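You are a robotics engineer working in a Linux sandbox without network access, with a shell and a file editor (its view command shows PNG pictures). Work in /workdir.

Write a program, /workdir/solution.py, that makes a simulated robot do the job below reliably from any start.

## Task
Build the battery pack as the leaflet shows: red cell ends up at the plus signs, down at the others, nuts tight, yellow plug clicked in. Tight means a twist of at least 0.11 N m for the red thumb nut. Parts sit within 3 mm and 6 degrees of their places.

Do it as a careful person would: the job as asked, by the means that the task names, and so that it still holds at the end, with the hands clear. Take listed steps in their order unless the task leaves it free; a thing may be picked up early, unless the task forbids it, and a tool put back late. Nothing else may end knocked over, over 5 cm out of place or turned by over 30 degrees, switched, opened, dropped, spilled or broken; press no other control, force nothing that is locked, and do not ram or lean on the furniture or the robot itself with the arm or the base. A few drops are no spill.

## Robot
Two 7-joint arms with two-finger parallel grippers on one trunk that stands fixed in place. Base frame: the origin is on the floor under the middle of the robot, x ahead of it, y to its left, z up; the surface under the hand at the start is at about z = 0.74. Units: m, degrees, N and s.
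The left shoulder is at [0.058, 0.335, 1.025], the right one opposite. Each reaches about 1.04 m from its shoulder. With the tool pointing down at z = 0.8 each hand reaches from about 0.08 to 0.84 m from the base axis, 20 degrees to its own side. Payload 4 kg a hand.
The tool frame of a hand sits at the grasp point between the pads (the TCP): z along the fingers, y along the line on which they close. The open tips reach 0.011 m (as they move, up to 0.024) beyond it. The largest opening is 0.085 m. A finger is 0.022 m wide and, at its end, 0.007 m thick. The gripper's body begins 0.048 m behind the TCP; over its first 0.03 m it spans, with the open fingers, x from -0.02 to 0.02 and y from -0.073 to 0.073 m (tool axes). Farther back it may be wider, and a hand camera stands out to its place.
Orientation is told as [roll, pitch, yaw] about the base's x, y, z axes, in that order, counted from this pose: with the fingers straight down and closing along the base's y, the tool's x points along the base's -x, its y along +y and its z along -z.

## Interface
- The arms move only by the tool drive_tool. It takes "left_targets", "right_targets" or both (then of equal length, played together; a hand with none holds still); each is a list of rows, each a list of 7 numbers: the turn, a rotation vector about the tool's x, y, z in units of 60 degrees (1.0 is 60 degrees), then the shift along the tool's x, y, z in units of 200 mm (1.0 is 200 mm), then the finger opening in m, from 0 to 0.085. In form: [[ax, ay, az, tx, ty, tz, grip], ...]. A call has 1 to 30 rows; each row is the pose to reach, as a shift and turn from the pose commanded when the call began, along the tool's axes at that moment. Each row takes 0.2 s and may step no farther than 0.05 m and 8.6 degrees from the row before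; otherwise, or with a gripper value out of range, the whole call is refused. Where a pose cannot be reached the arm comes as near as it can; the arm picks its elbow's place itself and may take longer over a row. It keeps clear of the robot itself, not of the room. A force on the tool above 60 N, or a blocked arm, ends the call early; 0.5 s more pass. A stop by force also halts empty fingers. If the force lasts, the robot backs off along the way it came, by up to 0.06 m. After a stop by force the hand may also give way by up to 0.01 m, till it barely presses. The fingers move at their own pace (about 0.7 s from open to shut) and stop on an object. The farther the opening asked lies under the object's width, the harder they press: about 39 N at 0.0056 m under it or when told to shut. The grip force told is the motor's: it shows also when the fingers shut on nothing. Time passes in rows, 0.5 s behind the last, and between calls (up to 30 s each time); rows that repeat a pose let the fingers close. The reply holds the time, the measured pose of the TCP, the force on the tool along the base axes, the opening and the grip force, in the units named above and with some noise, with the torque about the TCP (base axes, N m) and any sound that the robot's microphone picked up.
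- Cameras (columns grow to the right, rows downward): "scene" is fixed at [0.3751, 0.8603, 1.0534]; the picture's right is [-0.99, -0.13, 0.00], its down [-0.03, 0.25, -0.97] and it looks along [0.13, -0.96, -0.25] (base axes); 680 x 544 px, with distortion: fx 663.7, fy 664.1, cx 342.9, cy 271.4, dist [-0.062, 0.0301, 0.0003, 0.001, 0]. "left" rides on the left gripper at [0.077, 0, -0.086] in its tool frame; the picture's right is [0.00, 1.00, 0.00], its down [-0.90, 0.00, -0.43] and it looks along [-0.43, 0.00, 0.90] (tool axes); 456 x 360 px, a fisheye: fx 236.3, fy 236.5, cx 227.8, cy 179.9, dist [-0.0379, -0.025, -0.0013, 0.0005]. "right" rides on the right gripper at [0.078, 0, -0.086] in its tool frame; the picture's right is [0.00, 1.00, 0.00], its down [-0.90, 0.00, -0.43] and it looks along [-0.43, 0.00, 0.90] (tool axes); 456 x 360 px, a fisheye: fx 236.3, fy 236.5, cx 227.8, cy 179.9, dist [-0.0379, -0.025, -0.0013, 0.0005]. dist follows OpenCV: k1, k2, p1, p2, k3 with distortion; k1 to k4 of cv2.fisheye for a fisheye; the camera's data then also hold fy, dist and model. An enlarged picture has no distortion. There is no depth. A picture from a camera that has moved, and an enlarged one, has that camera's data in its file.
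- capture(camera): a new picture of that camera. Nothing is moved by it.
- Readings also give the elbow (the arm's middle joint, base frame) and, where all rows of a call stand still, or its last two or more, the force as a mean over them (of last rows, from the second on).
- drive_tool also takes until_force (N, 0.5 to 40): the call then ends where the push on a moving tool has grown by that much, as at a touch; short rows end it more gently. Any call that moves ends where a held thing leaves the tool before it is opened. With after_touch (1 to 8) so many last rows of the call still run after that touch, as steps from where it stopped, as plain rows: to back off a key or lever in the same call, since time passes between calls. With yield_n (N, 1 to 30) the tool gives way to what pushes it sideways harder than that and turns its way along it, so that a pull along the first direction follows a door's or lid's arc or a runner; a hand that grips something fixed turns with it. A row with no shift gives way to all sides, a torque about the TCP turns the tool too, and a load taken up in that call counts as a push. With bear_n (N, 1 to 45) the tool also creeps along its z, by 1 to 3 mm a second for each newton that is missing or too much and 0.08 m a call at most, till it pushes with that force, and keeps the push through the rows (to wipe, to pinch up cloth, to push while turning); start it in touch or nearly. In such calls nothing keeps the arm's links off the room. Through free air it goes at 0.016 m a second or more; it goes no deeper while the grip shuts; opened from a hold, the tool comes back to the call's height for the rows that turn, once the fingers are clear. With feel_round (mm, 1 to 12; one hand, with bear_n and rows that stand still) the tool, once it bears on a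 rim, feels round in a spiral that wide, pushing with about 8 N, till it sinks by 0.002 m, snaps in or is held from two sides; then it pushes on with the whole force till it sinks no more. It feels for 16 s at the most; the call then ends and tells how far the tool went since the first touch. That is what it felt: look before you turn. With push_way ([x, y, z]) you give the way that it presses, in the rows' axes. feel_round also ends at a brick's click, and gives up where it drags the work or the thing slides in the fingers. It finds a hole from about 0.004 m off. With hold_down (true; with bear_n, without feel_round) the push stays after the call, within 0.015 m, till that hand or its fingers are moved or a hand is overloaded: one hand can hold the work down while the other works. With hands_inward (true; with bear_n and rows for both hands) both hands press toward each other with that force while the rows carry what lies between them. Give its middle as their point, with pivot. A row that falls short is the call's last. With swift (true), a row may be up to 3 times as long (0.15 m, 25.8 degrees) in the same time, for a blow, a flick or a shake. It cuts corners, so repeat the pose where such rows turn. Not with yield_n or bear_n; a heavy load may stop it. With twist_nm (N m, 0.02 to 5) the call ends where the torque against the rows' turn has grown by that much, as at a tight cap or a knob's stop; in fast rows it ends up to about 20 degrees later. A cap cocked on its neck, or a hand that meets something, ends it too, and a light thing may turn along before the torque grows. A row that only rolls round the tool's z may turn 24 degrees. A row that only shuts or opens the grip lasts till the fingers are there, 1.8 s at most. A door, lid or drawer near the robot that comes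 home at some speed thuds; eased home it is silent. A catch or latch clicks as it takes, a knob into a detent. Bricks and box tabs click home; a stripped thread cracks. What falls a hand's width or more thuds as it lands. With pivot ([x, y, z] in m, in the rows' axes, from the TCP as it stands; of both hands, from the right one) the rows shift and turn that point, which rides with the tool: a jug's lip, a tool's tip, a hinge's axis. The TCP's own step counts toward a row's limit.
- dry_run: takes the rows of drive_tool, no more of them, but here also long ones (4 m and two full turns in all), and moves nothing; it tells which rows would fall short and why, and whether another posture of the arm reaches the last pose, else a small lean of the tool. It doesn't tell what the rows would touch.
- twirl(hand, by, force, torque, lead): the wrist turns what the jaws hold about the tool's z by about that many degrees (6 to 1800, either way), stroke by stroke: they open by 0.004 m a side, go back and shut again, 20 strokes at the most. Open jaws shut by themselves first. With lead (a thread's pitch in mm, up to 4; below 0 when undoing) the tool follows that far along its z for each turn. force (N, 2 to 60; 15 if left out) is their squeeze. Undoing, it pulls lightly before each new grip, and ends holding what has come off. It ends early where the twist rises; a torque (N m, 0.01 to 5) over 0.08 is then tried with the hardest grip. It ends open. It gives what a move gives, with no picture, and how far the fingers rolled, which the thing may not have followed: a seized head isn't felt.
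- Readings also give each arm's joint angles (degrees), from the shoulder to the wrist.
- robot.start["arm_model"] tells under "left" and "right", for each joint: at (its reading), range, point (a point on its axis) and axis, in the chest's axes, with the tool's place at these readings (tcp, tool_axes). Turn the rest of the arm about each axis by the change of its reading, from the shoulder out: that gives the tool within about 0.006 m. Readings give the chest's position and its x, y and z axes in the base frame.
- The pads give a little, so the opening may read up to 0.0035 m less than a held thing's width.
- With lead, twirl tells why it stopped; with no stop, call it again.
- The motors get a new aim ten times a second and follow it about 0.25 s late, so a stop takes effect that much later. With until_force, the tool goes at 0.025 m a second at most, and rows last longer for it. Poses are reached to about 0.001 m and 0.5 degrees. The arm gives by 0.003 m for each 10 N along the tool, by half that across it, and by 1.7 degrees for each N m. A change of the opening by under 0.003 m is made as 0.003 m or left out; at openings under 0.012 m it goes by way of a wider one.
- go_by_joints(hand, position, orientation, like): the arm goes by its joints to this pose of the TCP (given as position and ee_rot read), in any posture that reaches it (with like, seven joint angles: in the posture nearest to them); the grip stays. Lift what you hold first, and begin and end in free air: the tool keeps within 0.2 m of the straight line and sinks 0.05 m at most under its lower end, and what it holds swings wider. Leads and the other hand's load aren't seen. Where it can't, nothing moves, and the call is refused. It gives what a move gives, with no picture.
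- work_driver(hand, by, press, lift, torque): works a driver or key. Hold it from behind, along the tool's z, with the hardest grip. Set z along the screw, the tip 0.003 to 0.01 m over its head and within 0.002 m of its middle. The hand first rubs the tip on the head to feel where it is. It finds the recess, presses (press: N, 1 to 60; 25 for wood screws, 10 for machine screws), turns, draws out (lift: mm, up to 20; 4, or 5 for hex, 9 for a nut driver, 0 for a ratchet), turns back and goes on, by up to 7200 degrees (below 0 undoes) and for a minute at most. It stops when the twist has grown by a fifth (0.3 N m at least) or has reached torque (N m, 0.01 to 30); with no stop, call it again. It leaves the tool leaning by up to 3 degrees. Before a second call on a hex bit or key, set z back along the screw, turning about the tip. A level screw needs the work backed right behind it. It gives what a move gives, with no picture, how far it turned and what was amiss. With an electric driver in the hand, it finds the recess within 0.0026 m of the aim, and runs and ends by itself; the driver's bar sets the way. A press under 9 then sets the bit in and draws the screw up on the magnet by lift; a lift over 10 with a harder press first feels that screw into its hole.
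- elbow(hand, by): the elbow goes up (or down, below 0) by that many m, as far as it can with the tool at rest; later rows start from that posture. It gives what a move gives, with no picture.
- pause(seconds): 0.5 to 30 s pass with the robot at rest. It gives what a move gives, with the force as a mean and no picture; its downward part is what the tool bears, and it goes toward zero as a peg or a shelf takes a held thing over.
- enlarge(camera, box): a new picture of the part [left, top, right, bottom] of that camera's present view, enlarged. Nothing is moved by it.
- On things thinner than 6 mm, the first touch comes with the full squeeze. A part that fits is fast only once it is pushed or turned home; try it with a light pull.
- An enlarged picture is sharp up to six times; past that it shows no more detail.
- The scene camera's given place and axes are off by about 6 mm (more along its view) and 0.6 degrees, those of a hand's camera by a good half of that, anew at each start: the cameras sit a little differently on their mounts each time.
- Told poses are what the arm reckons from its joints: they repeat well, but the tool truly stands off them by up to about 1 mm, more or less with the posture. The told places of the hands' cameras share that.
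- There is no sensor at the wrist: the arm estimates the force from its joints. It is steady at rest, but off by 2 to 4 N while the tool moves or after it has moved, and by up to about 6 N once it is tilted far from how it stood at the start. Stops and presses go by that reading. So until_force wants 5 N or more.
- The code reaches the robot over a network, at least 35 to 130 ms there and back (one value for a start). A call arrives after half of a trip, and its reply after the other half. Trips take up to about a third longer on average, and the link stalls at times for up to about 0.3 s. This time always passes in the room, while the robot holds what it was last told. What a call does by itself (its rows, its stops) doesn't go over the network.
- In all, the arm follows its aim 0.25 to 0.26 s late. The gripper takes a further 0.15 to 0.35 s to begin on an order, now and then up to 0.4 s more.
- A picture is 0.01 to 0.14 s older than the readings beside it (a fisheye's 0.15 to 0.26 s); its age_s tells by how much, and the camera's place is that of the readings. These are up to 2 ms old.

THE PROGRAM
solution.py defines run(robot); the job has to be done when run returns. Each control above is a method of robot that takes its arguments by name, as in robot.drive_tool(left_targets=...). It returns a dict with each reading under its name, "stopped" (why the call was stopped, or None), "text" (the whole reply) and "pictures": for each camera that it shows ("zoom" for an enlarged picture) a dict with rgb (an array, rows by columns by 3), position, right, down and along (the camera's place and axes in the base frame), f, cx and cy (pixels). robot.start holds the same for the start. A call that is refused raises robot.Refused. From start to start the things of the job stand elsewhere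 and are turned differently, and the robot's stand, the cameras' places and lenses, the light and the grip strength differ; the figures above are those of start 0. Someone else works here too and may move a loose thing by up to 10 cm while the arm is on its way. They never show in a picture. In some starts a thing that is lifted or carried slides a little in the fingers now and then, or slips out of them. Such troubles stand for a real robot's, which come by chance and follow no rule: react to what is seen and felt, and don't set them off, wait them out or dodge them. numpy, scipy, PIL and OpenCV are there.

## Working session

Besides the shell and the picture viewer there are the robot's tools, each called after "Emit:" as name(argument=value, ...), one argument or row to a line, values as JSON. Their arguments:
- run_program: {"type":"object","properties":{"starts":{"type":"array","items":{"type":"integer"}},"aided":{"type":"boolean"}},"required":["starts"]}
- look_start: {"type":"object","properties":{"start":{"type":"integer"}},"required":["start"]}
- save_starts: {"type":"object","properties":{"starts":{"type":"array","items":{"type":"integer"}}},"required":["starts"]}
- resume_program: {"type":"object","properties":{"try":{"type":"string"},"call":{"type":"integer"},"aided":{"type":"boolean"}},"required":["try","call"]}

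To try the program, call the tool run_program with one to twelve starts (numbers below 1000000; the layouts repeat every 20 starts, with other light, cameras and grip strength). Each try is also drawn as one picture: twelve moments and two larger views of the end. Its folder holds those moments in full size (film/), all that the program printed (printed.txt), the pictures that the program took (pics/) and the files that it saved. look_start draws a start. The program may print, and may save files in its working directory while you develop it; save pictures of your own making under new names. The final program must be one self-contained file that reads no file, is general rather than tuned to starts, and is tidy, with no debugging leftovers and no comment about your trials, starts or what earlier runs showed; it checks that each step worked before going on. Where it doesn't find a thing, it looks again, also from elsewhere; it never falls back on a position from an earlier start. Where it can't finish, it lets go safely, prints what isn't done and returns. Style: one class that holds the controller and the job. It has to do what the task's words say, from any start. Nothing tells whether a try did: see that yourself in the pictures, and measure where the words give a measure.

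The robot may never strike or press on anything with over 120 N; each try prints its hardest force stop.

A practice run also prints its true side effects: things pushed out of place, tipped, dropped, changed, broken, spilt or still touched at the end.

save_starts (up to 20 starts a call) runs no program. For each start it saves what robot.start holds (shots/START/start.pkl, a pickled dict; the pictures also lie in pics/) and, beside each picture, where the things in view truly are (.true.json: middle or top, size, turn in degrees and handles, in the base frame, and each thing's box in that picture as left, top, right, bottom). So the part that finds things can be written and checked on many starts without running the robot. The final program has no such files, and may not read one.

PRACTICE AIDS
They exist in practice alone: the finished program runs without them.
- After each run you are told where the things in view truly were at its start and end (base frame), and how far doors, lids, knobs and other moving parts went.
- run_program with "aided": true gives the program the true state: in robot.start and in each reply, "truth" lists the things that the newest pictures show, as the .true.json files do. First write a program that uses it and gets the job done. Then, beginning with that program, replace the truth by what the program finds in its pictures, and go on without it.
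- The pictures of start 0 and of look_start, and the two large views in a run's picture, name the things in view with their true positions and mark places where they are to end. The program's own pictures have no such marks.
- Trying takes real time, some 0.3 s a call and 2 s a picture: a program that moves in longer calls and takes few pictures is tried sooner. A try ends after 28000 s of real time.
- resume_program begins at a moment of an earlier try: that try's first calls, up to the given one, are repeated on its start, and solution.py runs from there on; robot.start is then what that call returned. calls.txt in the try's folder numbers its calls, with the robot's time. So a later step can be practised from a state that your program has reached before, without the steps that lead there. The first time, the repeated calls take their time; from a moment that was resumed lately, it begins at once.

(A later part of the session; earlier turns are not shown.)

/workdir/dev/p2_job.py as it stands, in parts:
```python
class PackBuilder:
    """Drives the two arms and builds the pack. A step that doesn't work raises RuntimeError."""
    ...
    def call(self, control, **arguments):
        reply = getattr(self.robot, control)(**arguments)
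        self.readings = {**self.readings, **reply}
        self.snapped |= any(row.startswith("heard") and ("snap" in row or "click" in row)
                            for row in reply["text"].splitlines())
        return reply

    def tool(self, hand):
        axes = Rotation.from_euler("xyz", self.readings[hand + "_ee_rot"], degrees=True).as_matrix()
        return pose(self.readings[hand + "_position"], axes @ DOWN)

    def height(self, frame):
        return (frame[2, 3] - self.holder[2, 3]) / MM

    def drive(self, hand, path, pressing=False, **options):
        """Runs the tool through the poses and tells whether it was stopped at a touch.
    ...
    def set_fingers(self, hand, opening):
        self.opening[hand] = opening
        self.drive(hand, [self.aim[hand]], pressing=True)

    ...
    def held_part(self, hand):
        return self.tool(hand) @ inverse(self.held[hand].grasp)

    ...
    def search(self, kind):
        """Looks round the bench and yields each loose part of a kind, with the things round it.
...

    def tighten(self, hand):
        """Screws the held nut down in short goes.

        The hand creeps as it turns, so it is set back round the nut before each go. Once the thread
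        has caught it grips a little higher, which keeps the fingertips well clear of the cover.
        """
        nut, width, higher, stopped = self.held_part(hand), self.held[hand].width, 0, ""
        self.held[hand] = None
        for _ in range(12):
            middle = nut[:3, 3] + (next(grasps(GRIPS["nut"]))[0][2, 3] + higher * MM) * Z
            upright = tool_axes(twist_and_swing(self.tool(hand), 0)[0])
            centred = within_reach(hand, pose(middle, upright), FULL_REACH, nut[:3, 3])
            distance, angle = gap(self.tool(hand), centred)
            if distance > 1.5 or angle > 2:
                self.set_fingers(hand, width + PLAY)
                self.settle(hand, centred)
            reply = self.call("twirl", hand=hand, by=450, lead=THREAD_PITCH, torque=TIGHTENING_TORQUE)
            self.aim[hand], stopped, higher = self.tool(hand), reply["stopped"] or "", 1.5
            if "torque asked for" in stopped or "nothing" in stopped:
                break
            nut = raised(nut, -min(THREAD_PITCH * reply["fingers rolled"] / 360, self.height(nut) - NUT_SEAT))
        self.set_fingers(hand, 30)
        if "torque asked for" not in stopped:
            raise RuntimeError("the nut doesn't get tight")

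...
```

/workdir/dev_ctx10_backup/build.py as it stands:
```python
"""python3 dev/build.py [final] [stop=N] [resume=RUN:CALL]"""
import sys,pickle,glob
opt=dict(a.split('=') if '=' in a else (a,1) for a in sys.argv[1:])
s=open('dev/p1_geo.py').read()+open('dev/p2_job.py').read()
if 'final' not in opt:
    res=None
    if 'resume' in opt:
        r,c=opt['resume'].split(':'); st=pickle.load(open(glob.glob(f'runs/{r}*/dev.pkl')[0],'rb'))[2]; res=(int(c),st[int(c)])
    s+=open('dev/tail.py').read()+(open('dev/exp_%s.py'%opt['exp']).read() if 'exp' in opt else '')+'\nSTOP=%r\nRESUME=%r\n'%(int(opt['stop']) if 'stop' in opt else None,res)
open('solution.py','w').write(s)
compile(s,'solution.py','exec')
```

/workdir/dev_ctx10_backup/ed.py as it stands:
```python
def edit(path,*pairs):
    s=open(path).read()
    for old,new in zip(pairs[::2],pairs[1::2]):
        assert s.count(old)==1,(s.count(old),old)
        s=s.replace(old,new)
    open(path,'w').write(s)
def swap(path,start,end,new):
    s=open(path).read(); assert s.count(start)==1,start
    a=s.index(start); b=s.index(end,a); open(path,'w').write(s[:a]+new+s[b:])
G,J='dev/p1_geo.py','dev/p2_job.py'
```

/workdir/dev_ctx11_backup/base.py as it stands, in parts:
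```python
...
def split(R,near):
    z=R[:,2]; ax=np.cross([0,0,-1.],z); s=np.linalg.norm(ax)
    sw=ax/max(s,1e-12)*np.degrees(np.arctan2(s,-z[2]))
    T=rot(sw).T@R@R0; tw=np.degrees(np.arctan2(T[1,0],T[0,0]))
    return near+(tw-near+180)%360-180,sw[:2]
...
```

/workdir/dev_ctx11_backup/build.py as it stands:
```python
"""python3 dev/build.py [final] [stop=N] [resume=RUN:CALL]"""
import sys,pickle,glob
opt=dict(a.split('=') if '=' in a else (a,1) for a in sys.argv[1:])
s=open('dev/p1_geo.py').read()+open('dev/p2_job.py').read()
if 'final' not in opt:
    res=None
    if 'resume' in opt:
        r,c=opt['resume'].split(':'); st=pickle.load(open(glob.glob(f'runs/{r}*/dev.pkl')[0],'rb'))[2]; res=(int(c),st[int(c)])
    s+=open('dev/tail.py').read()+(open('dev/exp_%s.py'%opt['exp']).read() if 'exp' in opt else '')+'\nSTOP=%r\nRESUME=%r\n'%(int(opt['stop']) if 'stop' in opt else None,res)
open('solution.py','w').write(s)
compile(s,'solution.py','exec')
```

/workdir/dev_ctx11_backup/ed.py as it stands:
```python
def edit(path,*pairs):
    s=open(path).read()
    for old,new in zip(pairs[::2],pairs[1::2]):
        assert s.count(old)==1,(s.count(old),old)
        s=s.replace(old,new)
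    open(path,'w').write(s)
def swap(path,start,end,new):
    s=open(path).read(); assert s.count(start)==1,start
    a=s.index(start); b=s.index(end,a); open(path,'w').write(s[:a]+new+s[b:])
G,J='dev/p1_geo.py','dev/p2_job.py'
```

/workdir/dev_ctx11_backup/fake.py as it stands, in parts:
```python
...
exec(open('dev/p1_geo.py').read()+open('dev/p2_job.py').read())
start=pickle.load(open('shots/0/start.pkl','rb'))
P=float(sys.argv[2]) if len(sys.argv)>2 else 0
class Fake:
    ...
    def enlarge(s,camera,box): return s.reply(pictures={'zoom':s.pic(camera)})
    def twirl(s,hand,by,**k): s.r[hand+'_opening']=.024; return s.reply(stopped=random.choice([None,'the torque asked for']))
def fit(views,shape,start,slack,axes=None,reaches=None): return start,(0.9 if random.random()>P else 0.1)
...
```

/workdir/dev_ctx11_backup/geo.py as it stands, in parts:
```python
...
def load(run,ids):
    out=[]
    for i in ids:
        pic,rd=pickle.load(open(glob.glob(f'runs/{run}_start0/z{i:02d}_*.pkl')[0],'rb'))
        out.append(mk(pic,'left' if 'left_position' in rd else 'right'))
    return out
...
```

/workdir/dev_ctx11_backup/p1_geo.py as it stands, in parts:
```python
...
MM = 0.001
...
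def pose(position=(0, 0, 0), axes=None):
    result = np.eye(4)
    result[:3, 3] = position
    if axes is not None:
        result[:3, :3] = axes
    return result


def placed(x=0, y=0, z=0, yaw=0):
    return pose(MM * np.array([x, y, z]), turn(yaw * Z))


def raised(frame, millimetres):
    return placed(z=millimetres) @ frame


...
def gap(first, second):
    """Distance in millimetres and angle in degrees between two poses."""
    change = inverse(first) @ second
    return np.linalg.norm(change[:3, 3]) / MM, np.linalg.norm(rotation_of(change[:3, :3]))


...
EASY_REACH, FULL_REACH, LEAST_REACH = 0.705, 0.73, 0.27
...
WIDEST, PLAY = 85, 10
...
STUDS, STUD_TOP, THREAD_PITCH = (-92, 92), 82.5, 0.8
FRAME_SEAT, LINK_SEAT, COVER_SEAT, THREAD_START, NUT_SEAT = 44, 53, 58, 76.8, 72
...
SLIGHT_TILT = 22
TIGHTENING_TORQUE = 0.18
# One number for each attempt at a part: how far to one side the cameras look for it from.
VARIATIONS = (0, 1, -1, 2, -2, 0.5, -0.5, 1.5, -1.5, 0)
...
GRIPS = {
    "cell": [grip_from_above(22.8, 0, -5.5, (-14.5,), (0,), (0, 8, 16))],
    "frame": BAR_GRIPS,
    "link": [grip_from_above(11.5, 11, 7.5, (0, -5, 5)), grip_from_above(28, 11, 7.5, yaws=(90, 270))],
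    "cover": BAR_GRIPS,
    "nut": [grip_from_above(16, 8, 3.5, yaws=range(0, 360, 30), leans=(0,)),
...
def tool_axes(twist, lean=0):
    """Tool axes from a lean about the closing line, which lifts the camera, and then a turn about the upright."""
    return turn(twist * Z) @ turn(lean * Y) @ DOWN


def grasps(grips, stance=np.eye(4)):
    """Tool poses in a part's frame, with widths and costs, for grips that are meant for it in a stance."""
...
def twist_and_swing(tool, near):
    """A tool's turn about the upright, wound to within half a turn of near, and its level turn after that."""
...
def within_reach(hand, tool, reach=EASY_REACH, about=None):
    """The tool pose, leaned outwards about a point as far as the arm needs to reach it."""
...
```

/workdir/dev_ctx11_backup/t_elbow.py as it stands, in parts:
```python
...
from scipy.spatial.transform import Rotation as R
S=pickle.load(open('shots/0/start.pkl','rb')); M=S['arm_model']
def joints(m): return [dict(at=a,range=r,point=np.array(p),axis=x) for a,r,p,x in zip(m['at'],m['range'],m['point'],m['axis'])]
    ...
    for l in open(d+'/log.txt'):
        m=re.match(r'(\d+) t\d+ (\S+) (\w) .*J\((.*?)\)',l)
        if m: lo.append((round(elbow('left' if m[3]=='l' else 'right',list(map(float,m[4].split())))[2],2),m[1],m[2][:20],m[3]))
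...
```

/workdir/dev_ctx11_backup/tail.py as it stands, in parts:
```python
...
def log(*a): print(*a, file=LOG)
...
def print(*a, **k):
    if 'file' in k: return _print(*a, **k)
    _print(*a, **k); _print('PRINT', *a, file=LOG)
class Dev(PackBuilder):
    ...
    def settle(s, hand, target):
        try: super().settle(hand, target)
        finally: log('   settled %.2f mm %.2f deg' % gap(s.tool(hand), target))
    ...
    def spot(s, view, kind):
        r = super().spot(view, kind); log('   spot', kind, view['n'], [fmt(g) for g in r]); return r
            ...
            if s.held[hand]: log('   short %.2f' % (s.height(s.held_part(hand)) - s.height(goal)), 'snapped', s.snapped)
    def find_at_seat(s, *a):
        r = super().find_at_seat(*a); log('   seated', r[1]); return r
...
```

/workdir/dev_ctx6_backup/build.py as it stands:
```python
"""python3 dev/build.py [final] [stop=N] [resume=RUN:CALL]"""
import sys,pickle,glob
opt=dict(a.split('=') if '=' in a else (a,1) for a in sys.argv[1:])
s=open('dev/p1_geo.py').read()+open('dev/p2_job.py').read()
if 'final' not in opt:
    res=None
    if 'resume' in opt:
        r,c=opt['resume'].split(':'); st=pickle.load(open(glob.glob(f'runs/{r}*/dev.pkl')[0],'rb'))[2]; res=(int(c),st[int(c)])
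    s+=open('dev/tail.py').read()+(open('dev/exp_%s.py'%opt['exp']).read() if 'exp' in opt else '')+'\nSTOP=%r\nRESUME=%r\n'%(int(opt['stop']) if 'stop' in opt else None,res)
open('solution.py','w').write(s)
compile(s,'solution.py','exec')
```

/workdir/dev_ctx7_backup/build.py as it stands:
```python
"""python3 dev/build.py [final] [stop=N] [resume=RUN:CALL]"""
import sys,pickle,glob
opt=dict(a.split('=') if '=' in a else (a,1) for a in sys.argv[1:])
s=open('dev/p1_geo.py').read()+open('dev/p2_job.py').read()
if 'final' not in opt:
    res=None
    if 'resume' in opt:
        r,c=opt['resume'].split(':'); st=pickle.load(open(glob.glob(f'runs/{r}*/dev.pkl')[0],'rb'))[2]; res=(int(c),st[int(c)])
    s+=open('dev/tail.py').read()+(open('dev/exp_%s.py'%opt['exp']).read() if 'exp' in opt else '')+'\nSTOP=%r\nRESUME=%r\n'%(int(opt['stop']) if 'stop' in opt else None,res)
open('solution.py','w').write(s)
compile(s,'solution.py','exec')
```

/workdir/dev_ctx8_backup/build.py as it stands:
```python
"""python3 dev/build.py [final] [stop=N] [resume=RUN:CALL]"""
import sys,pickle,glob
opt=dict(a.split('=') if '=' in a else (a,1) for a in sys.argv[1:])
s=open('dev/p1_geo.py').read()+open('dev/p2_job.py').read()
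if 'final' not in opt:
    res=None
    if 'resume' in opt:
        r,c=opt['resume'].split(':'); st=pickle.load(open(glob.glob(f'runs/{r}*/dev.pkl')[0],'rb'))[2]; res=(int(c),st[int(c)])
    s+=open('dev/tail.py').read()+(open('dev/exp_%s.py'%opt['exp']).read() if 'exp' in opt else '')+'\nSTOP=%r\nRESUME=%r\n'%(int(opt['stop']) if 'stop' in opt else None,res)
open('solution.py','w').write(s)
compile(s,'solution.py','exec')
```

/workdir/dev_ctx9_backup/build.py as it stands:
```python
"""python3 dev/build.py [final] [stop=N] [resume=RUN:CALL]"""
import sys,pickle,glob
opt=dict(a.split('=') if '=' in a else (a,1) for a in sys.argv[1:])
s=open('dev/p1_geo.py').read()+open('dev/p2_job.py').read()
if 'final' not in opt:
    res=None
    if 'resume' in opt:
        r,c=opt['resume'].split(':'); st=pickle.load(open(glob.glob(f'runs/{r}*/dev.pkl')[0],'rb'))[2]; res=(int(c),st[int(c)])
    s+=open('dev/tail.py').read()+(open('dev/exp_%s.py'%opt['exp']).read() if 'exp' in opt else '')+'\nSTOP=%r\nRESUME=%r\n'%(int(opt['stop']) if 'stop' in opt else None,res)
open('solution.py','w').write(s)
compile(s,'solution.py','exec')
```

```bash
cd /workdir && cat > dev/exp_torque.py <<'EOF'

Dev0 = Dev
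class Dev(Dev0):
    def steps(s): return [x for x in PackBuilder.steps(s) if x[0] in ('frame', 'cover', 'nut')]
    def nut(s, h):
        r = s.call('capture', camera=h); s.views[s.n] = {'gains': 1, 'hands': []}
        return [t['yaw'] for t in r['truth'] if t['name'] == 'red thumb nut' and np.linalg.norm(np.array(t['centre'][:2]) - s.tool(h)[:2, 3]) < 0.02][0]
    def tighten(s, h):
        super().tighten(h); y0 = s.nut(h); h0 = s.readings[h + '_ee_rot'][2]; w = lambda a: (a + 90) % 360 - 90
        for k in range(12):
            s.call('drive_tool', **{h + '_targets': [[0] * 7]}); g = s.readings[h + '_grip_force']
            r = s.call('drive_tool', **{h + '_targets': [[0, 0, a / 60, 0, 0, 0, 0] for a in (2, 4, 6, 8)]}); a = r[h + '_torque'][2]
            b = s.call('pause', seconds=1)[h + '_torque'][2]
            c = s.call('drive_tool', **{h + '_targets': [[0] * 6 + [0.026]]})[h + '_torque'][2]
            d = s.call('pause', seconds=1)[h + '_torque'][2]
            log('PROBE', h, 'grip', g, 'hand %.0f nut %.0f' % (w(h0 - r[h + '_ee_rot'][2]), w(y0 - s.nut(h))), 'T %.2f %.2f %.2f %.2f' % (a, b, c, d), 'held %.2f' % (a - c), 'heard' in r['text'])
        s.aim[h] = s.tool(h); s.set_fingers(h, 30)
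EOF
python3 dev/build.py exp=torque
```

```text
(no output)
```

Emit:
run_program(
  starts=[1500,1513],
  aided=true,
)

```text
start 1500: the program ran to its end; ended at 1038 s after 459 calls; force stops 0; side effects: none; picture: runs/036_start1500/film.png
truly, at the start (base frame, m): green cell middle [0.493, 0.286, 0.759], turned -98.0 degrees; green cell middle [0.487, 0.245, 0.759], turned -98.0 degrees; green cell middle [0.482, 0.203, 0.759], turned -98.0 degrees; green cell middle [0.476, 0.162, 0.759], turned -98.0 degrees; green cell middle [0.47, 0.12, 0.759], turned -98.0 degrees; green cell middle [0.464, 0.078, 0.759], turned -98.0 degrees; grey cell frame middle [0.446, -0.28, 0.747], turned -78.0 degrees; copper link middle [0.687, 0.019, 0.748], turned 4.0 degrees; copper link middle [0.73, -0.351, 0.748], turned 39.0 degrees; copper link middle [0.48, 0.009, 0.748], turned 22.0 degrees; blue pack cover middle [0.576, -0.319, 0.747], turned -99.0 degrees; red thumb nut middle [0.599, 0.343, 0.746], turned 83.0 degrees; red thumb nut middle [0.709, 0.273, 0.746], turned 20.0 degrees; yellow arming plug middle [0.564, 0.188, 0.746], turned -127.0 degrees; cell board middle [0.479, 0.182, 0.745], turned -98.0 degrees; cell holder middle [0.602, -0.034, 0.784], turned -95.0 degrees
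truly, at the end (base frame, m): green cell middle [0.493, 0.286, 0.759], turned -98.0 degrees; green cell middle [0.487, 0.245, 0.759], turned -98.0 degrees; green cell middle [0.482, 0.203, 0.759], turned -98.0 degrees; green cell middle [0.476, 0.162, 0.759], turned -98.0 degrees; green cell middle [0.47, 0.12, 0.759], turned -98.0 degrees; green cell middle [0.464, 0.078, 0.759], turned -98.0 degrees; grey cell frame middle [0.603, -0.023, 0.791], turned -95.0 degrees; copper link middle [0.687, 0.019, 0.748], turned 4.0 degrees; copper link middle [0.73, -0.351, 0.748], turned 39.0 degrees; copper link middle [0.48, 0.009, 0.748], turned 22.0 degrees; blue pack cover middle [0.602, -0.022, 0.805], turned -95.0 degrees; red thumb nut middle [0.594, -0.114, 0.818], turned -119.0 degrees; red thumb nut middle [0.612, 0.069, 0.818], turned 38.0 degrees; yellow arming plug middle [0.564, 0.188, 0.746], turned -127.0 degrees; folded yellow club t-shirt middle [0.524, 0.653, 0.771], turned -94.0 degrees; folded yellow club t-shirt middle [0.528, 0.657, 0.75], turned -96.0 degrees
Trouble: the nut is no longer where it was.
The pack is built.

start 1513: the program ran to its end; ended at 889 s after 368 calls; force stops 0; side effects: none; picture: runs/036_start1513/film.png
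truly, at the start (base frame, m): green cell middle [0.394, 0.327, 0.759], turned -99.0 degrees; green cell middle [0.388, 0.286, 0.759], turned -99.0 degrees; green cell middle [0.381, 0.245, 0.759], turned -99.0 degrees; green cell middle [0.375, 0.203, 0.759], turned -99.0 degrees; green cell middle [0.368, 0.162, 0.759], turned -99.0 degrees; green cell middle [0.362, 0.12, 0.759], turned -99.0 degrees; grey cell frame middle [0.372, -0.238, 0.747], turned -92.0 degrees; copper link middle [0.355, -0.419, 0.748], turned -104.0 degrees; copper link middle [0.679, -0.395, 0.748], turned 121.0 degrees; copper link middle [0.599, -0.37, 0.748], turned -4.0 degrees; blue pack cover middle [0.434, -0.335, 0.747], turned -88.0 degrees; red thumb nut middle [0.486, 0.253, 0.746], turned 38.0 degrees; red thumb nut middle [0.552, 0.206, 0.746], turned -61.0 degrees; yellow arming plug middle [0.577, 0.122, 0.746], turned -59.0 degrees; plug rest middle [0.506, 0.153, 0.746], turned -92.0 degrees; cell board middle [0.378, 0.224, 0.745], turned -99.0 degrees
truly, at the end (base frame, m): green cell middle [0.394, 0.327, 0.759], turned -99.0 degrees; green cell middle [0.388, 0.286, 0.759], turned -99.0 degrees; green cell middle [0.381, 0.245, 0.759], turned -99.0 degrees; green cell middle [0.375, 0.203, 0.759], turned -99.0 degrees; green cell middle [0.368, 0.162, 0.759], turned -99.0 degrees; green cell middle [0.362, 0.12, 0.759], turned -99.0 degrees; grey cell frame middle [0.49, -0.057, 0.791], turned -92.0 degrees; copper link middle [0.355, -0.419, 0.748], turned -104.0 degrees; copper link middle [0.679, -0.395, 0.748], turned 121.0 degrees; copper link middle [0.599, -0.37, 0.748], turned -4.0 degrees; blue pack cover middle [0.49, -0.057, 0.805], turned -92.0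 degrees; red thumb nut middle [0.487, -0.149, 0.818], turned 37.0 degrees; red thumb nut middle [0.493, 0.035, 0.818], turned -51.0 degrees; yellow arming plug middle [0.577, 0.122, 0.746], turned -59.0 degrees; folded yellow club t-shirt middle [0.37, 0.612, 0.771], turned -90.0 degrees; folded yellow club t-shirt middle [0.373, 0.616, 0.75], turned -93.0 degrees
The pack is built.
```

```bash
cd /workdir && for s in 1500 1513; do grep PROBE runs/036_start$s/log.txt | sed -e 's/PROBE //; s/ False//'; done
```

```text
left grip 38.2 hand 7 nut 4 T 0.05 -0.07 -0.18 -0.18 held 0.23
left grip 38.4 hand 15 nut 6 T 0.10 -0.01 -0.07 -0.06 held 0.17
left grip 39.0 hand 24 nut 7 T 0.05 -0.01 -0.06 -0.07 held 0.11
left grip 38.7 hand 32 nut 7 T -0.08 -0.11 -0.15 -0.15 held 0.07
left grip 39.2 hand 40 nut 7 T -0.08 -0.12 -0.19 -0.20 held 0.11
left grip 38.8 hand 47 nut 8 T 0.12 -0.01 -0.12 -0.12 held 0.24
left grip 38.8 hand 55 nut 8 T -0.01 -0.11 -0.20 -0.20 held 0.19
left grip 38.8 hand 64 nut 9 T -0.01 -0.04 -0.09 -0.10 held 0.08
left grip 38.5 hand 72 nut 9 T -0.14 -0.17 -0.15 -0.14 held 0.01
left grip 39.2 hand 80 nut 9 T 0.03 -0.02 -0.12 -0.11 held 0.15
left grip 38.4 hand 87 nut 10 T 0.09 -0.03 -0.13 -0.12 held 0.22
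left grip 38.4 hand 96 nut 10 T 0.35 0.29 0.19 0.19 held 0.16
right grip 38.6 hand 7 nut 4 T 0.16 0.07 -0.01 0.00 held 0.17
right grip 38.8 hand 16 nut 9 T 0.27 0.11 0.06 0.06 held 0.21
right grip 38.5 hand 24 nut 9 T 0.23 0.19 0.02 0.02 held 0.21
right grip 38.7 hand 32 nut 9 T 0.16 0.15 0.08 0.08 held 0.08
right grip 38.8 hand 40 nut 9 T 0.05 0.02 0.02 0.02 held 0.03
right grip 38.6 hand 48 nut 10 T 0.20 0.12 0.02 0.02 held 0.18
right grip 39.0 hand 55 nut 10 T 0.20 0.12 0.01 0.01 held 0.19
right grip 39.0 hand 64 nut 11 T 0.19 0.06 0.03 0.04 held 0.16
right grip 39.1 hand 72 nut 11 T -0.10 -0.14 -0.14 -0.14 held 0.04
right grip 38.9 hand 80 nut 11 T 0.11 0.02 0.07 0.07 held 0.04
right grip 38.1 hand 87 nut 11 T 0.29 0.16 0.07 0.07 held 0.22
right grip 38.7 hand 91 nut 12 T 0.13 0.06 0.10 0.10 held 0.03
left grip 30.2 hand 8 nut 4 T 0.23 0.11 0.02 0.02 held 0.21
left grip 29.2 hand 16 nut 7 T 0.09 -0.02 -0.10 -0.10 held 0.19
left grip 29.6 hand 24 nut 7 T 0.15 0.06 -0.02 -0.01 held 0.17
left grip 29.8 hand 32 nut 7 T 0.07 0.05 0.01 0.01 held 0.06
left grip 29.8 hand 40 nut 7 T 0.02 -0.01 -0.05 -0.05 held 0.07
left grip 30.0 hand 48 nut 8 T 0.16 0.06 0.03 0.04 held 0.13
left grip 29.6 hand 56 nut 9 T 0.09 0.03 -0.12 -0.13 held 0.21
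left grip 29.9 hand 64 nut 9 T 0.08 0.04 -0.20 -0.20 held 0.28
left grip 29.7 hand 72 nut 9 T 0.05 0.00 -0.01 0.00 held 0.06
left grip 30.1 hand 80 nut 9 T -0.12 -0.15 -0.20 -0.20 held 0.08
left grip 29.7 hand 88 nut 10 T 0.21 0.17 0.04 0.03 held 0.17
left grip 29.0 hand 96 nut 10 T 0.15 0.07 0.01 0.02 held 0.14
left grip 29.3 hand 8 nut 4 T 0.23 0.12 0.04 0.04 held 0.19
left grip 30.0 hand 16 nut 8 T 0.22 0.15 0.07 0.06 held 0.15
left grip 30.1 hand 24 nut 8 T 0.19 0.13 0.04 0.05 held 0.15
left grip 29.7 hand 32 nut 8 T 0.17 0.13 0.09 0.08 held 0.08
left grip 29.9 hand 40 nut 8 T 0.02 -0.02 0.00 0.00 held 0.02
left grip 29.7 hand 48 nut 9 T 0.21 0.10 0.02 0.03 held 0.19
left grip 29.9 hand 56 nut 9 T 0.06 -0.02 -0.10 -0.10 held 0.16
left grip 29.5 hand 64 nut 10 T 0.12 0.06 0.00 -0.01 held 0.12
left grip 29.4 hand 72 nut 10 T 0.19 0.17 0.06 0.08 held 0.13
left grip 29.6 hand 80 nut 10 T 0.11 0.07 0.01 0.02 held 0.10
left grip 30.0 hand 88 nut 10 T 0.29 0.20 0.09 0.07 held 0.20
left grip 29.8 hand 96 nut 11 T 0.12 0.05 -0.05 -0.04 held 0.17
```

```bash
cd /workdir && cat runs/*/log.txt | grep "fingers rolled" | grep -o "stopped: [^']*" | sort | uniq -c; python3 - <<'EOF'
import pickle,glob,re,numpy as np
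s=pickle.load(open('shots/0/start.pkl','rb')); print([j['range'] for j in s['arm_model']['right']['joints']] if 'joints' in s['arm_model']['right'] else s['arm_model']['right'])
J=[float(re.search(r'J\((.*?)\)',l)[1].split()[-1]) for f in glob.glob('runs/03[256]*/log.txt') for l in open(f) if 'torque asked' in l]; print(sorted(J))
import sys; sys.path.insert(0,'dev')
from ed import *
swap(J,'    def tighten(self, hand):','    def find_at_seat','''    def twist_borne(self, hand, width):
        """Turns a nut on a little with the hardest grip, and gives the twist that it then bears.

        The torque reading drifts as the arm moves, so it is compared with that after opening on the spot.
        """
        self.set_fingers(hand, 0)
        try:
            self.drive(hand, [self.aim[hand] @ placed(yaw=angle) for angle in (2, 4, 6, 8)], pressing=True)
            loaded = self.readings[hand + "_torque"][2]
        finally:
            self.set_fingers(hand, width + PLAY)
        return loaded - self.readings[hand + "_torque"][2]

    def tighten(self, hand):
        """Screws the held nut down in short goes, till it is measured to be tight.

        The hand creeps as it turns, so it is set back round the nut before each go. Once the thread
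        has caught it grips a little higher, which keeps the fingertips well clear of the cover.
        """
        def centre(higher):
            middle = nut[:3, 3] + (next(grasps(GRIPS["nut"]))[0][2, 3] + higher * MM) * Z
            upright = tool_axes(twist_and_swing(self.tool(hand), 0)[0])
            centred = within_reach(hand, pose(middle, upright), FULL_REACH, nut[:3, 3])
            distance, angle = gap(self.tool(hand), centred)
            if distance > 1.5 or angle > 2:
                self.set_fingers(hand, width + PLAY)
                self.settle(hand, centred)

        nut, width = self.held_part(hand), self.held[hand].width
        self.held[hand] = None
        centre(0)
        for _ in range(12):
            reply = self.call("twirl", hand=hand, by=450, lead=THREAD_PITCH, torque=TIGHTENING_TORQUE)
            self.aim[hand], stopped = self.tool(hand), reply["stopped"] or ""
            self.set_fingers(hand, width + PLAY)
            if "nothing" in stopped:
                break
            if "torque asked for" in stopped and max(self.twist_borne(hand, width) for _ in range(3)) > TIGHT:
                return
            nut = raised(nut, -min(THREAD_PITCH * reply["fingers rolled"] / 360, self.height(nut) - NUT_SEAT))
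            centre(1.5)
        raise RuntimeError("the nut doesn't get tight")

''')
edit(G,'TIGHTENING_TORQUE = 0.18\n','# The twist in N m that a nut is given, and the least that it has to bear afterwards.\nTIGHTENING_TORQUE, TIGHT = 0.18, 0.125\n')
edit('dev/tail.py','    def find_at_seat(s, *a):','''    def twist_borne(s, hand, width):
        r = super().twist_borne(hand, width); log('   borne %.2f' % r); return r
    def take_hold(s, kind, choice):
        super().take_hold(kind, choice); log('   grip', s.readings[choice.hand + '_grip_force'])
    def find_at_seat(s, *a):''')
EOF
grep -n "twirl" dev/fake.py; grep -n "^PLAY\|PLAY =" dev/p1_geo.py; python3 dev/build.py exp=nut
```

```text
      1 stopped: it turns too hard, or the strokes slip, at about 0.15 N m
      1 stopped: the grip shut on nothing
      2 stopped: the jaws are shut, and hold nothing
    236 stopped: the twist at the wrist rose to the torque asked for
{'at': [-9.63, 33.13, -47.84, 81.51, 24.66, 76.12, 140.55], 'range': [[-175.0, 175.0], [-126.0, 126.0], [-175.0, 175.0], [2.0, 145.0], [-175.0, 175.0], [-117.0, 117.0], [-175.0, 175.0]], 'point': [[0.06, -0.33, -0.1284], [0.0591, -0.3353, 0.0], [0.1714, -0.3608, 0.1762], [0.2816, -0.3752, 0.3549], [0.4348, -0.2418, 0.3076], [0.5142, -0.1764, 0.2823], [0.5141, -0.1762, 0.1149]], 'axis': [[0.0, 0.0, 1.0], [0.1672, 0.9859, 0.0], [-0.5389, 0.0914, -0.8374], [-0.4997, 0.7656, 0.4052], [-0.7503, -0.6163, 0.2392], [-0.6347, 0.7727, 0.0001], [-0.0004, -0.0005, 1.0]], 'slides': [False, False, False, False, False, False, False], 'tcp': [0.5142, -0.1761, -0.0272], 'tool_axes': [[-1.0, 0.001, -0.0004], [0.001, 1.0, 0.0005], [0.0004, 0.0005, -1.0]]}
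[-146.0, -124.0, -119.0, -115.0, -113.0, -107.0, -1.0, -1.0, 8.0, 9.0, 15.0, 17.0, 24.0, 31.0, 32.0, 32.0, 32.0, 35.0, 36.0, 39.0]
46:    def twirl(s,hand,by,**k): s.r[hand+'_opening']=.024; return s.reply(stopped=random.choice([None,'the torque asked for']))
111:WIDEST, PLAY = 85, 10
```

```bash
cd /workdir && python3 - <<'EOF'
import sys; sys.path.insert(0,'dev')
from ed import *
edit(J,'if "torque asked for" in stopped and max(','if stopped and max(')
edit('dev/fake.py',"return s.reply(stopped=random.choice([None,'the torque asked for']))","return {**s.reply(stopped=random.choice([None,'the torque asked for'])),'fingers rolled':by}")
EOF
grep -n "torque\|snap" dev/fake.py | cut -c1-200; python3 dev/build.py exp=nut
```

```text
13:    def reply(s,**k): s.n+=1; return {**s.r,'stopped':None,'text':'heard: snap',**k}
46:    def twirl(s,hand,by,**k): s.r[hand+'_opening']=.024; return {**s.reply(stopped=random.choice([None,'the torque asked for'])),'fingers rolled':by}
```

Emit:
run_program(
  starts=[1529,1531,1532,1537,1542,1546],
  aided=true,
)

```text
start 1529: the program ran to its end; ended at 915 s after 323 calls; force stops 0; side effects: none; picture: runs/037_start1529/film.png
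truly, at the start (base frame, m): green cell middle [0.616, 0.32, 0.759], turned -94.0 degrees; green cell middle [0.614, 0.278, 0.759], turned -94.0 degrees; green cell middle [0.611, 0.236, 0.759], turned -94.0 degrees; green cell middle [0.608, 0.194, 0.759], turned -94.0 degrees; green cell middle [0.606, 0.152, 0.759], turned -94.0 degrees; green cell middle [0.603, 0.111, 0.759], turned -94.0 degrees; grey cell frame middle [0.529, -0.321, 0.747], turned -97.0 degrees; copper link middle [0.754, -0.235, 0.748], turned -133.0 degrees; copper link middle [0.548, -0.179, 0.748], turned 67.0 degrees; copper link middle [0.739, -0.325, 0.748], turned -139.0 degrees; blue pack cover middle [0.662, -0.302, 0.747], turned -102.0 degrees; red thumb nut middle [0.824, 0.341, 0.746], turned 122.0 degrees; red thumb nut middle [0.71, 0.244, 0.746], turned 119.0 degrees; yellow arming plug middle [0.803, 0.136, 0.746], turned -37.0 degrees; cell board middle [0.61, 0.215, 0.745], turned -94.0 degrees
truly, at the end (base frame, m): green cell middle [0.616, 0.32, 0.759], turned -94.0 degrees; green cell middle [0.614, 0.278, 0.759], turned -94.0 degrees; green cell middle [0.611, 0.236, 0.759], turned -94.0 degrees; green cell middle [0.608, 0.194, 0.759], turned -94.0 degrees; green cell middle [0.606, 0.152, 0.759], turned -94.0 degrees; green cell middle [0.603, 0.111, 0.759], turned -94.0 degrees; grey cell frame middle [0.714, -0.034, 0.791], turned -97.0 degrees; copper link middle [0.754, -0.235, 0.748], turned -133.0 degrees; copper link middle [0.548, -0.179, 0.748], turned 67.0 degrees; copper link middle [0.739, -0.325, 0.748], turned -139.0 degrees; blue pack cover middle [0.714, -0.034, 0.805], turned -97.0 degrees; red thumb nut middle [0.703, -0.125, 0.818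], turned -169.0 degrees; red thumb nut middle [0.726, 0.058, 0.818], turned 102.0 degrees; yellow arming plug middle [0.803, 0.136, 0.746], turned -37.0 degrees; cell board middle [0.61, 0.215, 0.745], turned -94.0 degrees; folded yellow club t-shirt middle [0.658, 0.643, 0.771], turned -96.0 degrees
Trouble: the right hand met something on its way to the cover.
The pack is built.

start 1531: the program ran to its end; ended at 761 s after 249 calls; force stops 0; side effects: none; picture: runs/037_start1531/film.png
truly, at the start (base frame, m): green cell middle [0.344, 0.314, 0.759], turned -81.0 degrees; green cell middle [0.351, 0.273, 0.759], turned -81.0 degrees; green cell middle [0.357, 0.231, 0.759], turned -81.0 degrees; green cell middle [0.364, 0.19, 0.759], turned -81.0 degrees; green cell middle [0.37, 0.148, 0.759], turned -81.0 degrees; green cell middle [0.376, 0.107, 0.759], turned -81.0 degrees; grey cell frame middle [0.389, -0.195, 0.747], turned -85.0 degrees; copper link middle [0.576, -0.006, 0.748], turned -47.0 degrees; copper link middle [0.551, -0.165, 0.748], turned 61.0 degrees; copper link middle [0.652, -0.343, 0.748], turned 147.0 degrees; blue pack cover middle [0.488, -0.298, 0.747], turned -77.0 degrees; red thumb nut middle [0.568, 0.27, 0.746], turned -175.0 degrees; red thumb nut middle [0.436, 0.266, 0.746], turned -3.0 degrees; yellow arming plug middle [0.437, 0.218, 0.748], turned 173.0 degrees; cell board middle [0.36, 0.21, 0.745], turned -81.0 degrees; cell holder middle [0.498, 0.053, 0.784], turned -86.0 degrees
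truly, at the end (base frame, m): green cell middle [0.344, 0.314, 0.759], turned -81.0 degrees; green cell middle [0.351, 0.273, 0.759], turned -81.0 degrees; green cell middle [0.357, 0.231, 0.759], turned -81.0 degrees; green cell middle [0.364, 0.19, 0.759], turned -81.0 degrees; green cell middle [0.37, 0.148, 0.759], turned -81.0 degrees; green cell middle [0.376, 0.107, 0.759], turned -81.0 degrees; grey cell frame middle [0.498, 0.065, 0.791], turned -86.0 degrees; copper link middle [0.576, -0.006, 0.748], turned -47.0 degrees; copper link middle [0.551, -0.165, 0.748], turned 61.0 degrees; copper link middle [0.652, -0.343, 0.748], turned 147.0 degrees; blue pack cover middle [0.498, 0.065, 0.805], turned 94.0 degrees; red thumb nut middle [0.505, -0.027, 0.818], turned -99.0 degrees; red thumb nut middle [0.491, 0.156, 0.818], turned 10.0 degrees; yellow arming plug middle [0.437, 0.218, 0.748], turned 173.0 degrees; plug rest middle [0.491, 0.275, 0.746], turned -86.0 degrees; cell board middle [0.36, 0.21, 0.745], turned -81.0 degrees
Trouble: the cover slipped out of the right hand.
The pack is built.

start 1532: the program ran to its end; ended at 883 s after 308 calls; force stops 0; side effects: none; picture: runs/037_start1532/film.png
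truly, at the start (base frame, m): green cell middle [0.533, 0.295, 0.759], turned -85.0 degrees; green cell middle [0.536, 0.253, 0.759], turned -85.0 degrees; green cell middle [0.54, 0.212, 0.759], turned -85.0 degrees; green cell middle [0.544, 0.17, 0.759], turned -85.0 degrees; green cell middle [0.548, 0.128, 0.759], turned -85.0 degrees; green cell middle [0.552, 0.086, 0.759], turned -85.0 degrees; grey cell frame middle [0.597, -0.304, 0.747], turned 100.0 degrees; copper link middle [0.781, -0.265, 0.748], turned 142.0 degrees; copper link middle [0.746, 0.025, 0.748], turned 29.0 degrees; copper link middle [0.708, -0.326, 0.748], turned 73.0 degrees; blue pack cover middle [0.832, -0.456, 0.747], turned -159.0 degrees; red thumb nut middle [0.692, 0.259, 0.746], turned 65.0 degrees; red thumb nut middle [0.609, 0.262, 0.746], turned -63.0 degrees; yellow arming plug middle [0.74, 0.139, 0.746], turned 137.0 degrees; cell board middle [0.542, 0.191, 0.745], turned -85.0 degrees; plug rest middle [0.67, 0.177, 0.746], turned -85.0 degrees
truly, at the end (base frame, m): green cell middle [0.533, 0.295, 0.759], turned -85.0 degrees; green cell middle [0.536, 0.253, 0.759], turned -85.0 degrees; green cell middle [0.54, 0.212, 0.759], turned -85.0 degrees; green cell middle [0.544, 0.17, 0.759], turned -85.0 degrees; green cell middle [0.548, 0.128, 0.759], turned -85.0 degrees; green cell middle [0.552, 0.086, 0.759], turned -85.0 degrees; grey cell frame middle [0.68, -0.033, 0.791], turned 95.0 degrees; copper link middle [0.781, -0.265, 0.748], turned 142.0 degrees; copper link middle [0.746, 0.025, 0.748], turned 29.0 degrees; copper link middle [0.708, -0.326, 0.748], turned 73.0 degrees; blue pack cover middle [0.679, -0.034, 0.805], turned -85.0 degrees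; red thumb nut middle [0.672, 0.058, 0.818], turned 38.0 degrees; red thumb nut middle [0.688, -0.125, 0.818], turned 54.0 degrees; yellow arming plug middle [0.74, 0.139, 0.746], turned 137.0 degrees; folded yellow club t-shirt middle [0.48, 0.616, 0.771], turned -83.0 degrees; folded yellow club t-shirt middle [0.483, 0.62, 0.75], turned -86.0 degrees
The pack is built.

start 1537: the program ran to its end; ended at 861 s after 306 calls; force stops 0; side effects: none; picture: runs/037_start1537/film.png
truly, at the start (base frame, m): green cell middle [0.525, 0.289, 0.759], turned -96.0 degrees; green cell middle [0.52, 0.248, 0.759], turned -96.0 degrees; green cell middle [0.515, 0.206, 0.759], turned -96.0 degrees; green cell middle [0.51, 0.164, 0.759], turned -96.0 degrees; green cell middle [0.506, 0.122, 0.759], turned -96.0 degrees; green cell middle [0.501, 0.081, 0.759], turned -96.0 degrees; grey cell frame middle [0.524, -0.451, 0.747], turned 93.0 degrees; copper link middle [0.457, -0.121, 0.748], turned -180.0 degrees; copper link middle [0.425, -0.282, 0.748], turned 95.0 degrees; copper link middle [0.423, -0.177, 0.748], turned 85.0 degrees; blue pack cover middle [0.687, -0.422, 0.747], turned 179.0 degrees; red thumb nut middle [0.713, 0.343, 0.746], turned 104.0 degrees; red thumb nut middle [0.639, 0.254, 0.746], turned 116.0 degrees; yellow arming plug middle [0.594, 0.087, 0.746], turned 89.0 degrees; cell holder middle [0.585, -0.096, 0.784], turned -92.0 degrees; cell board middle [0.513, 0.185, 0.745], turned -96.0 degrees
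truly, at the end (base frame, m): green cell middle [0.525, 0.289, 0.759], turned -96.0 degrees; green cell middle [0.52, 0.248, 0.759], turned -96.0 degrees; green cell middle [0.515, 0.206, 0.759], turned -96.0 degrees; green cell middle [0.51, 0.164, 0.759], turned -96.0 degrees; green cell middle [0.506, 0.122, 0.759], turned -96.0 degrees; green cell middle [0.501, 0.081, 0.759], turned -96.0 degrees; grey cell frame middle [0.586, -0.084, 0.791], turned 87.0 degrees; copper link middle [0.457, -0.121, 0.748], turned -180.0 degrees; copper link middle [0.425, -0.282, 0.748], turned 95.0 degrees; copper link middle [0.423, -0.177, 0.748], turned 85.0 degrees; blue pack cover middle [0.586, -0.084, 0.805], turned -93.0 degrees; red thumb nut middle [0.582, -0.176, 0.818], turned 64.0 degrees; red thumb nut middle [0.59, 0.008, 0.818], turned 144.0 degrees; yellow arming plug middle [0.594, 0.087, 0.746], turned 89.0 degrees; folded yellow club t-shirt middle [0.474, 0.586, 0.771], turned -91.0 degrees; cell board middle [0.513, 0.185, 0.745], turned -96.0 degrees
The pack is built.

start 1542: the program ran to its end; ended at 833 s after 292 calls; force stops 0; side effects: none; picture: runs/037_start1542/film.png
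truly, at the start (base frame, m): green cell middle [0.419, 0.324, 0.759], turned -94.0 degrees; green cell middle [0.416, 0.282, 0.759], turned -94.0 degrees; green cell middle [0.413, 0.24, 0.759], turned -94.0 degrees; green cell middle [0.41, 0.198, 0.759], turned -94.0 degrees; green cell middle [0.407, 0.156, 0.759], turned -94.0 degrees; green cell middle [0.404, 0.114, 0.759], turned -94.0 degrees; grey cell frame middle [0.438, -0.092, 0.747], turned -88.0 degrees; copper link middle [0.609, -0.164, 0.748], turned 112.0 degrees; copper link middle [0.385, -0.05, 0.748], turned 85.0 degrees; copper link middle [0.621, -0.36, 0.748], turned 132.0 degrees; blue pack cover middle [0.506, -0.331, 0.747], turned -100.0 degrees; red thumb nut middle [0.501, 0.281, 0.746], turned 167.0 degrees; red thumb nut middle [0.657, 0.215, 0.746], turned -58.0 degrees; yellow arming plug middle [0.505, 0.189, 0.746], turned 79.0 degrees; cell board middle [0.412, 0.219, 0.745], turned -94.0 degrees; plug rest middle [0.564, 0.182, 0.746], turned -91.0 degrees
truly, at the end (base frame, m): green cell middle [0.419, 0.324, 0.759], turned -94.0 degrees; green cell middle [0.416, 0.282, 0.759], turned -94.0 degrees; green cell middle [0.413, 0.24, 0.759], turned -94.0 degrees; green cell middle [0.41, 0.198, 0.759], turned -94.0 degrees; green cell middle [0.407, 0.156, 0.759], turned -94.0 degrees; green cell middle [0.404, 0.114, 0.759], turned -94.0 degrees; grey cell frame middle [0.549, -0.027, 0.791], turned -91.0 degrees; copper link middle [0.609, -0.164, 0.748], turned 112.0 degrees; copper link middle [0.385, -0.05, 0.748], turned 85.0 degrees; copper link middle [0.621, -0.36, 0.748], turned 132.0 degrees; blue pack cover middle [0.549, -0.027, 0.805], turned -91.0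 degrees; red thumb nut middle [0.546, -0.12, 0.818], turned -165.0 degrees; red thumb nut middle [0.551, 0.064, 0.818], turned -51.0 degrees; yellow arming plug middle [0.505, 0.189, 0.746], turned 79.0 degrees; folded yellow club t-shirt middle [0.426, 0.64, 0.771], turned -90.0 degrees; folded yellow club t-shirt middle [0.429, 0.644, 0.75], turned -93.0 degrees
Trouble: the cover is no longer where it was.
Trouble: the nut is no longer where it was.
The pack is built.

start 1546: the program ran to its end; ended at 780 s after 254 calls; force stops 0; side effects: none; picture: runs/037_start1546/film.png
truly, at the start (base frame, m): green cell middle [0.397, 0.406, 0.759], turned -74.0 degrees; green cell middle [0.408, 0.365, 0.759], turned -74.0 degrees; green cell middle [0.419, 0.325, 0.759], turned -74.0 degrees; green cell middle [0.431, 0.284, 0.759], turned -74.0 degrees; green cell middle [0.442, 0.244, 0.759], turned -74.0 degrees; green cell middle [0.453, 0.203, 0.759], turned -74.0 degrees; grey cell frame middle [0.502, -0.112, 0.747], turned 119.0 degrees; copper link middle [0.801, -0.196, 0.748], turned 37.0 degrees; copper link middle [0.674, -0.064, 0.748], turned -74.0 degrees; copper link middle [0.693, -0.263, 0.748], turned 100.0 degrees; blue pack cover middle [0.577, -0.322, 0.747], turned 114.0 degrees; red thumb nut middle [0.537, 0.501, 0.746], turned 23.0 degrees; red thumb nut middle [0.626, 0.268, 0.746], turned -8.0 degrees; yellow arming plug middle [0.624, 0.316, 0.746], turned -36.0 degrees; cell holder middle [0.584, 0.05, 0.784], turned -84.0 degrees; cell board middle [0.425, 0.305, 0.745], turned -74.0 degrees
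truly, at the end (base frame, m): green cell middle [0.397, 0.406, 0.759], turned -74.0 degrees; green cell middle [0.408, 0.365, 0.759], turned -74.0 degrees; green cell middle [0.419, 0.325, 0.759], turned -74.0 degrees; green cell middle [0.431, 0.284, 0.759], turned -74.0 degrees; green cell middle [0.442, 0.244, 0.759], turned -74.0 degrees; green cell middle [0.453, 0.203, 0.759], turned -74.0 degrees; grey cell frame middle [0.582, 0.062, 0.791], turned 96.0 degrees; copper link middle [0.801, -0.196, 0.748], turned 37.0 degrees; copper link middle [0.693, -0.263, 0.748], turned 100.0 degrees; blue pack cover middle [0.582, 0.062, 0.805], turned -84.0 degrees; red thumb nut middle [0.592, -0.029, 0.818], turned -164.0 degrees; red thumb nut middle [0.573, 0.154, 0.818], turned 16.0 degrees; yellow arming plug middle [0.624, 0.316, 0.746], turned -36.0 degrees; cell board middle [0.425, 0.305, 0.745], turned -74.0 degrees; plug rest middle [0.569, 0.272, 0.746], turned -84.0 degrees; folded yellow club t-shirt middle [0.372, 0.708, 0.771], turned -82.0 degrees
The pack is built.
```

```bash
cd /workdir; for d in runs/037*; do echo $d $(grep "  grip" $d/log.txt | tail -2) $(grep "  borne\|fingers rolled.*stopped" $d/log.txt | sed -e 's/.*stopped: the twist.*/T/; s/.*stopped: //; s/borne//'); done; grep -h heard runs/037*/log.txt | cut -c1-40,170-300
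```

```text
runs/037_start1529 grip 40.4 grip 39.7 T 0.21 0.11 0.12 T 0.07 0.02 0.09 T 0.15 0.15 0.20
runs/037_start1531 grip 39.5 grip 40.1 T 0.16 0.08 0.04 T 0.21 0.22 0.18
runs/037_start1532 grip 38.4 grip 37.8 T 0.09 0.00 0.09 T 0.19 0.25 -0.09 T 0.27 0.15 0.16
runs/037_start1537 grip 42.6 grip 43.0 T 0.22 0.17 0.04 T 0.23 0.19 0.02
runs/037_start1542 grip 34.8 grip 35.4 T 0.10 0.04 0.13 T 0.09 0.05 0.13
runs/037_start1546 grip 37.8 grip 37.4 T 0.19 0.22 0.17 T 0.18 0.25 0.14
```

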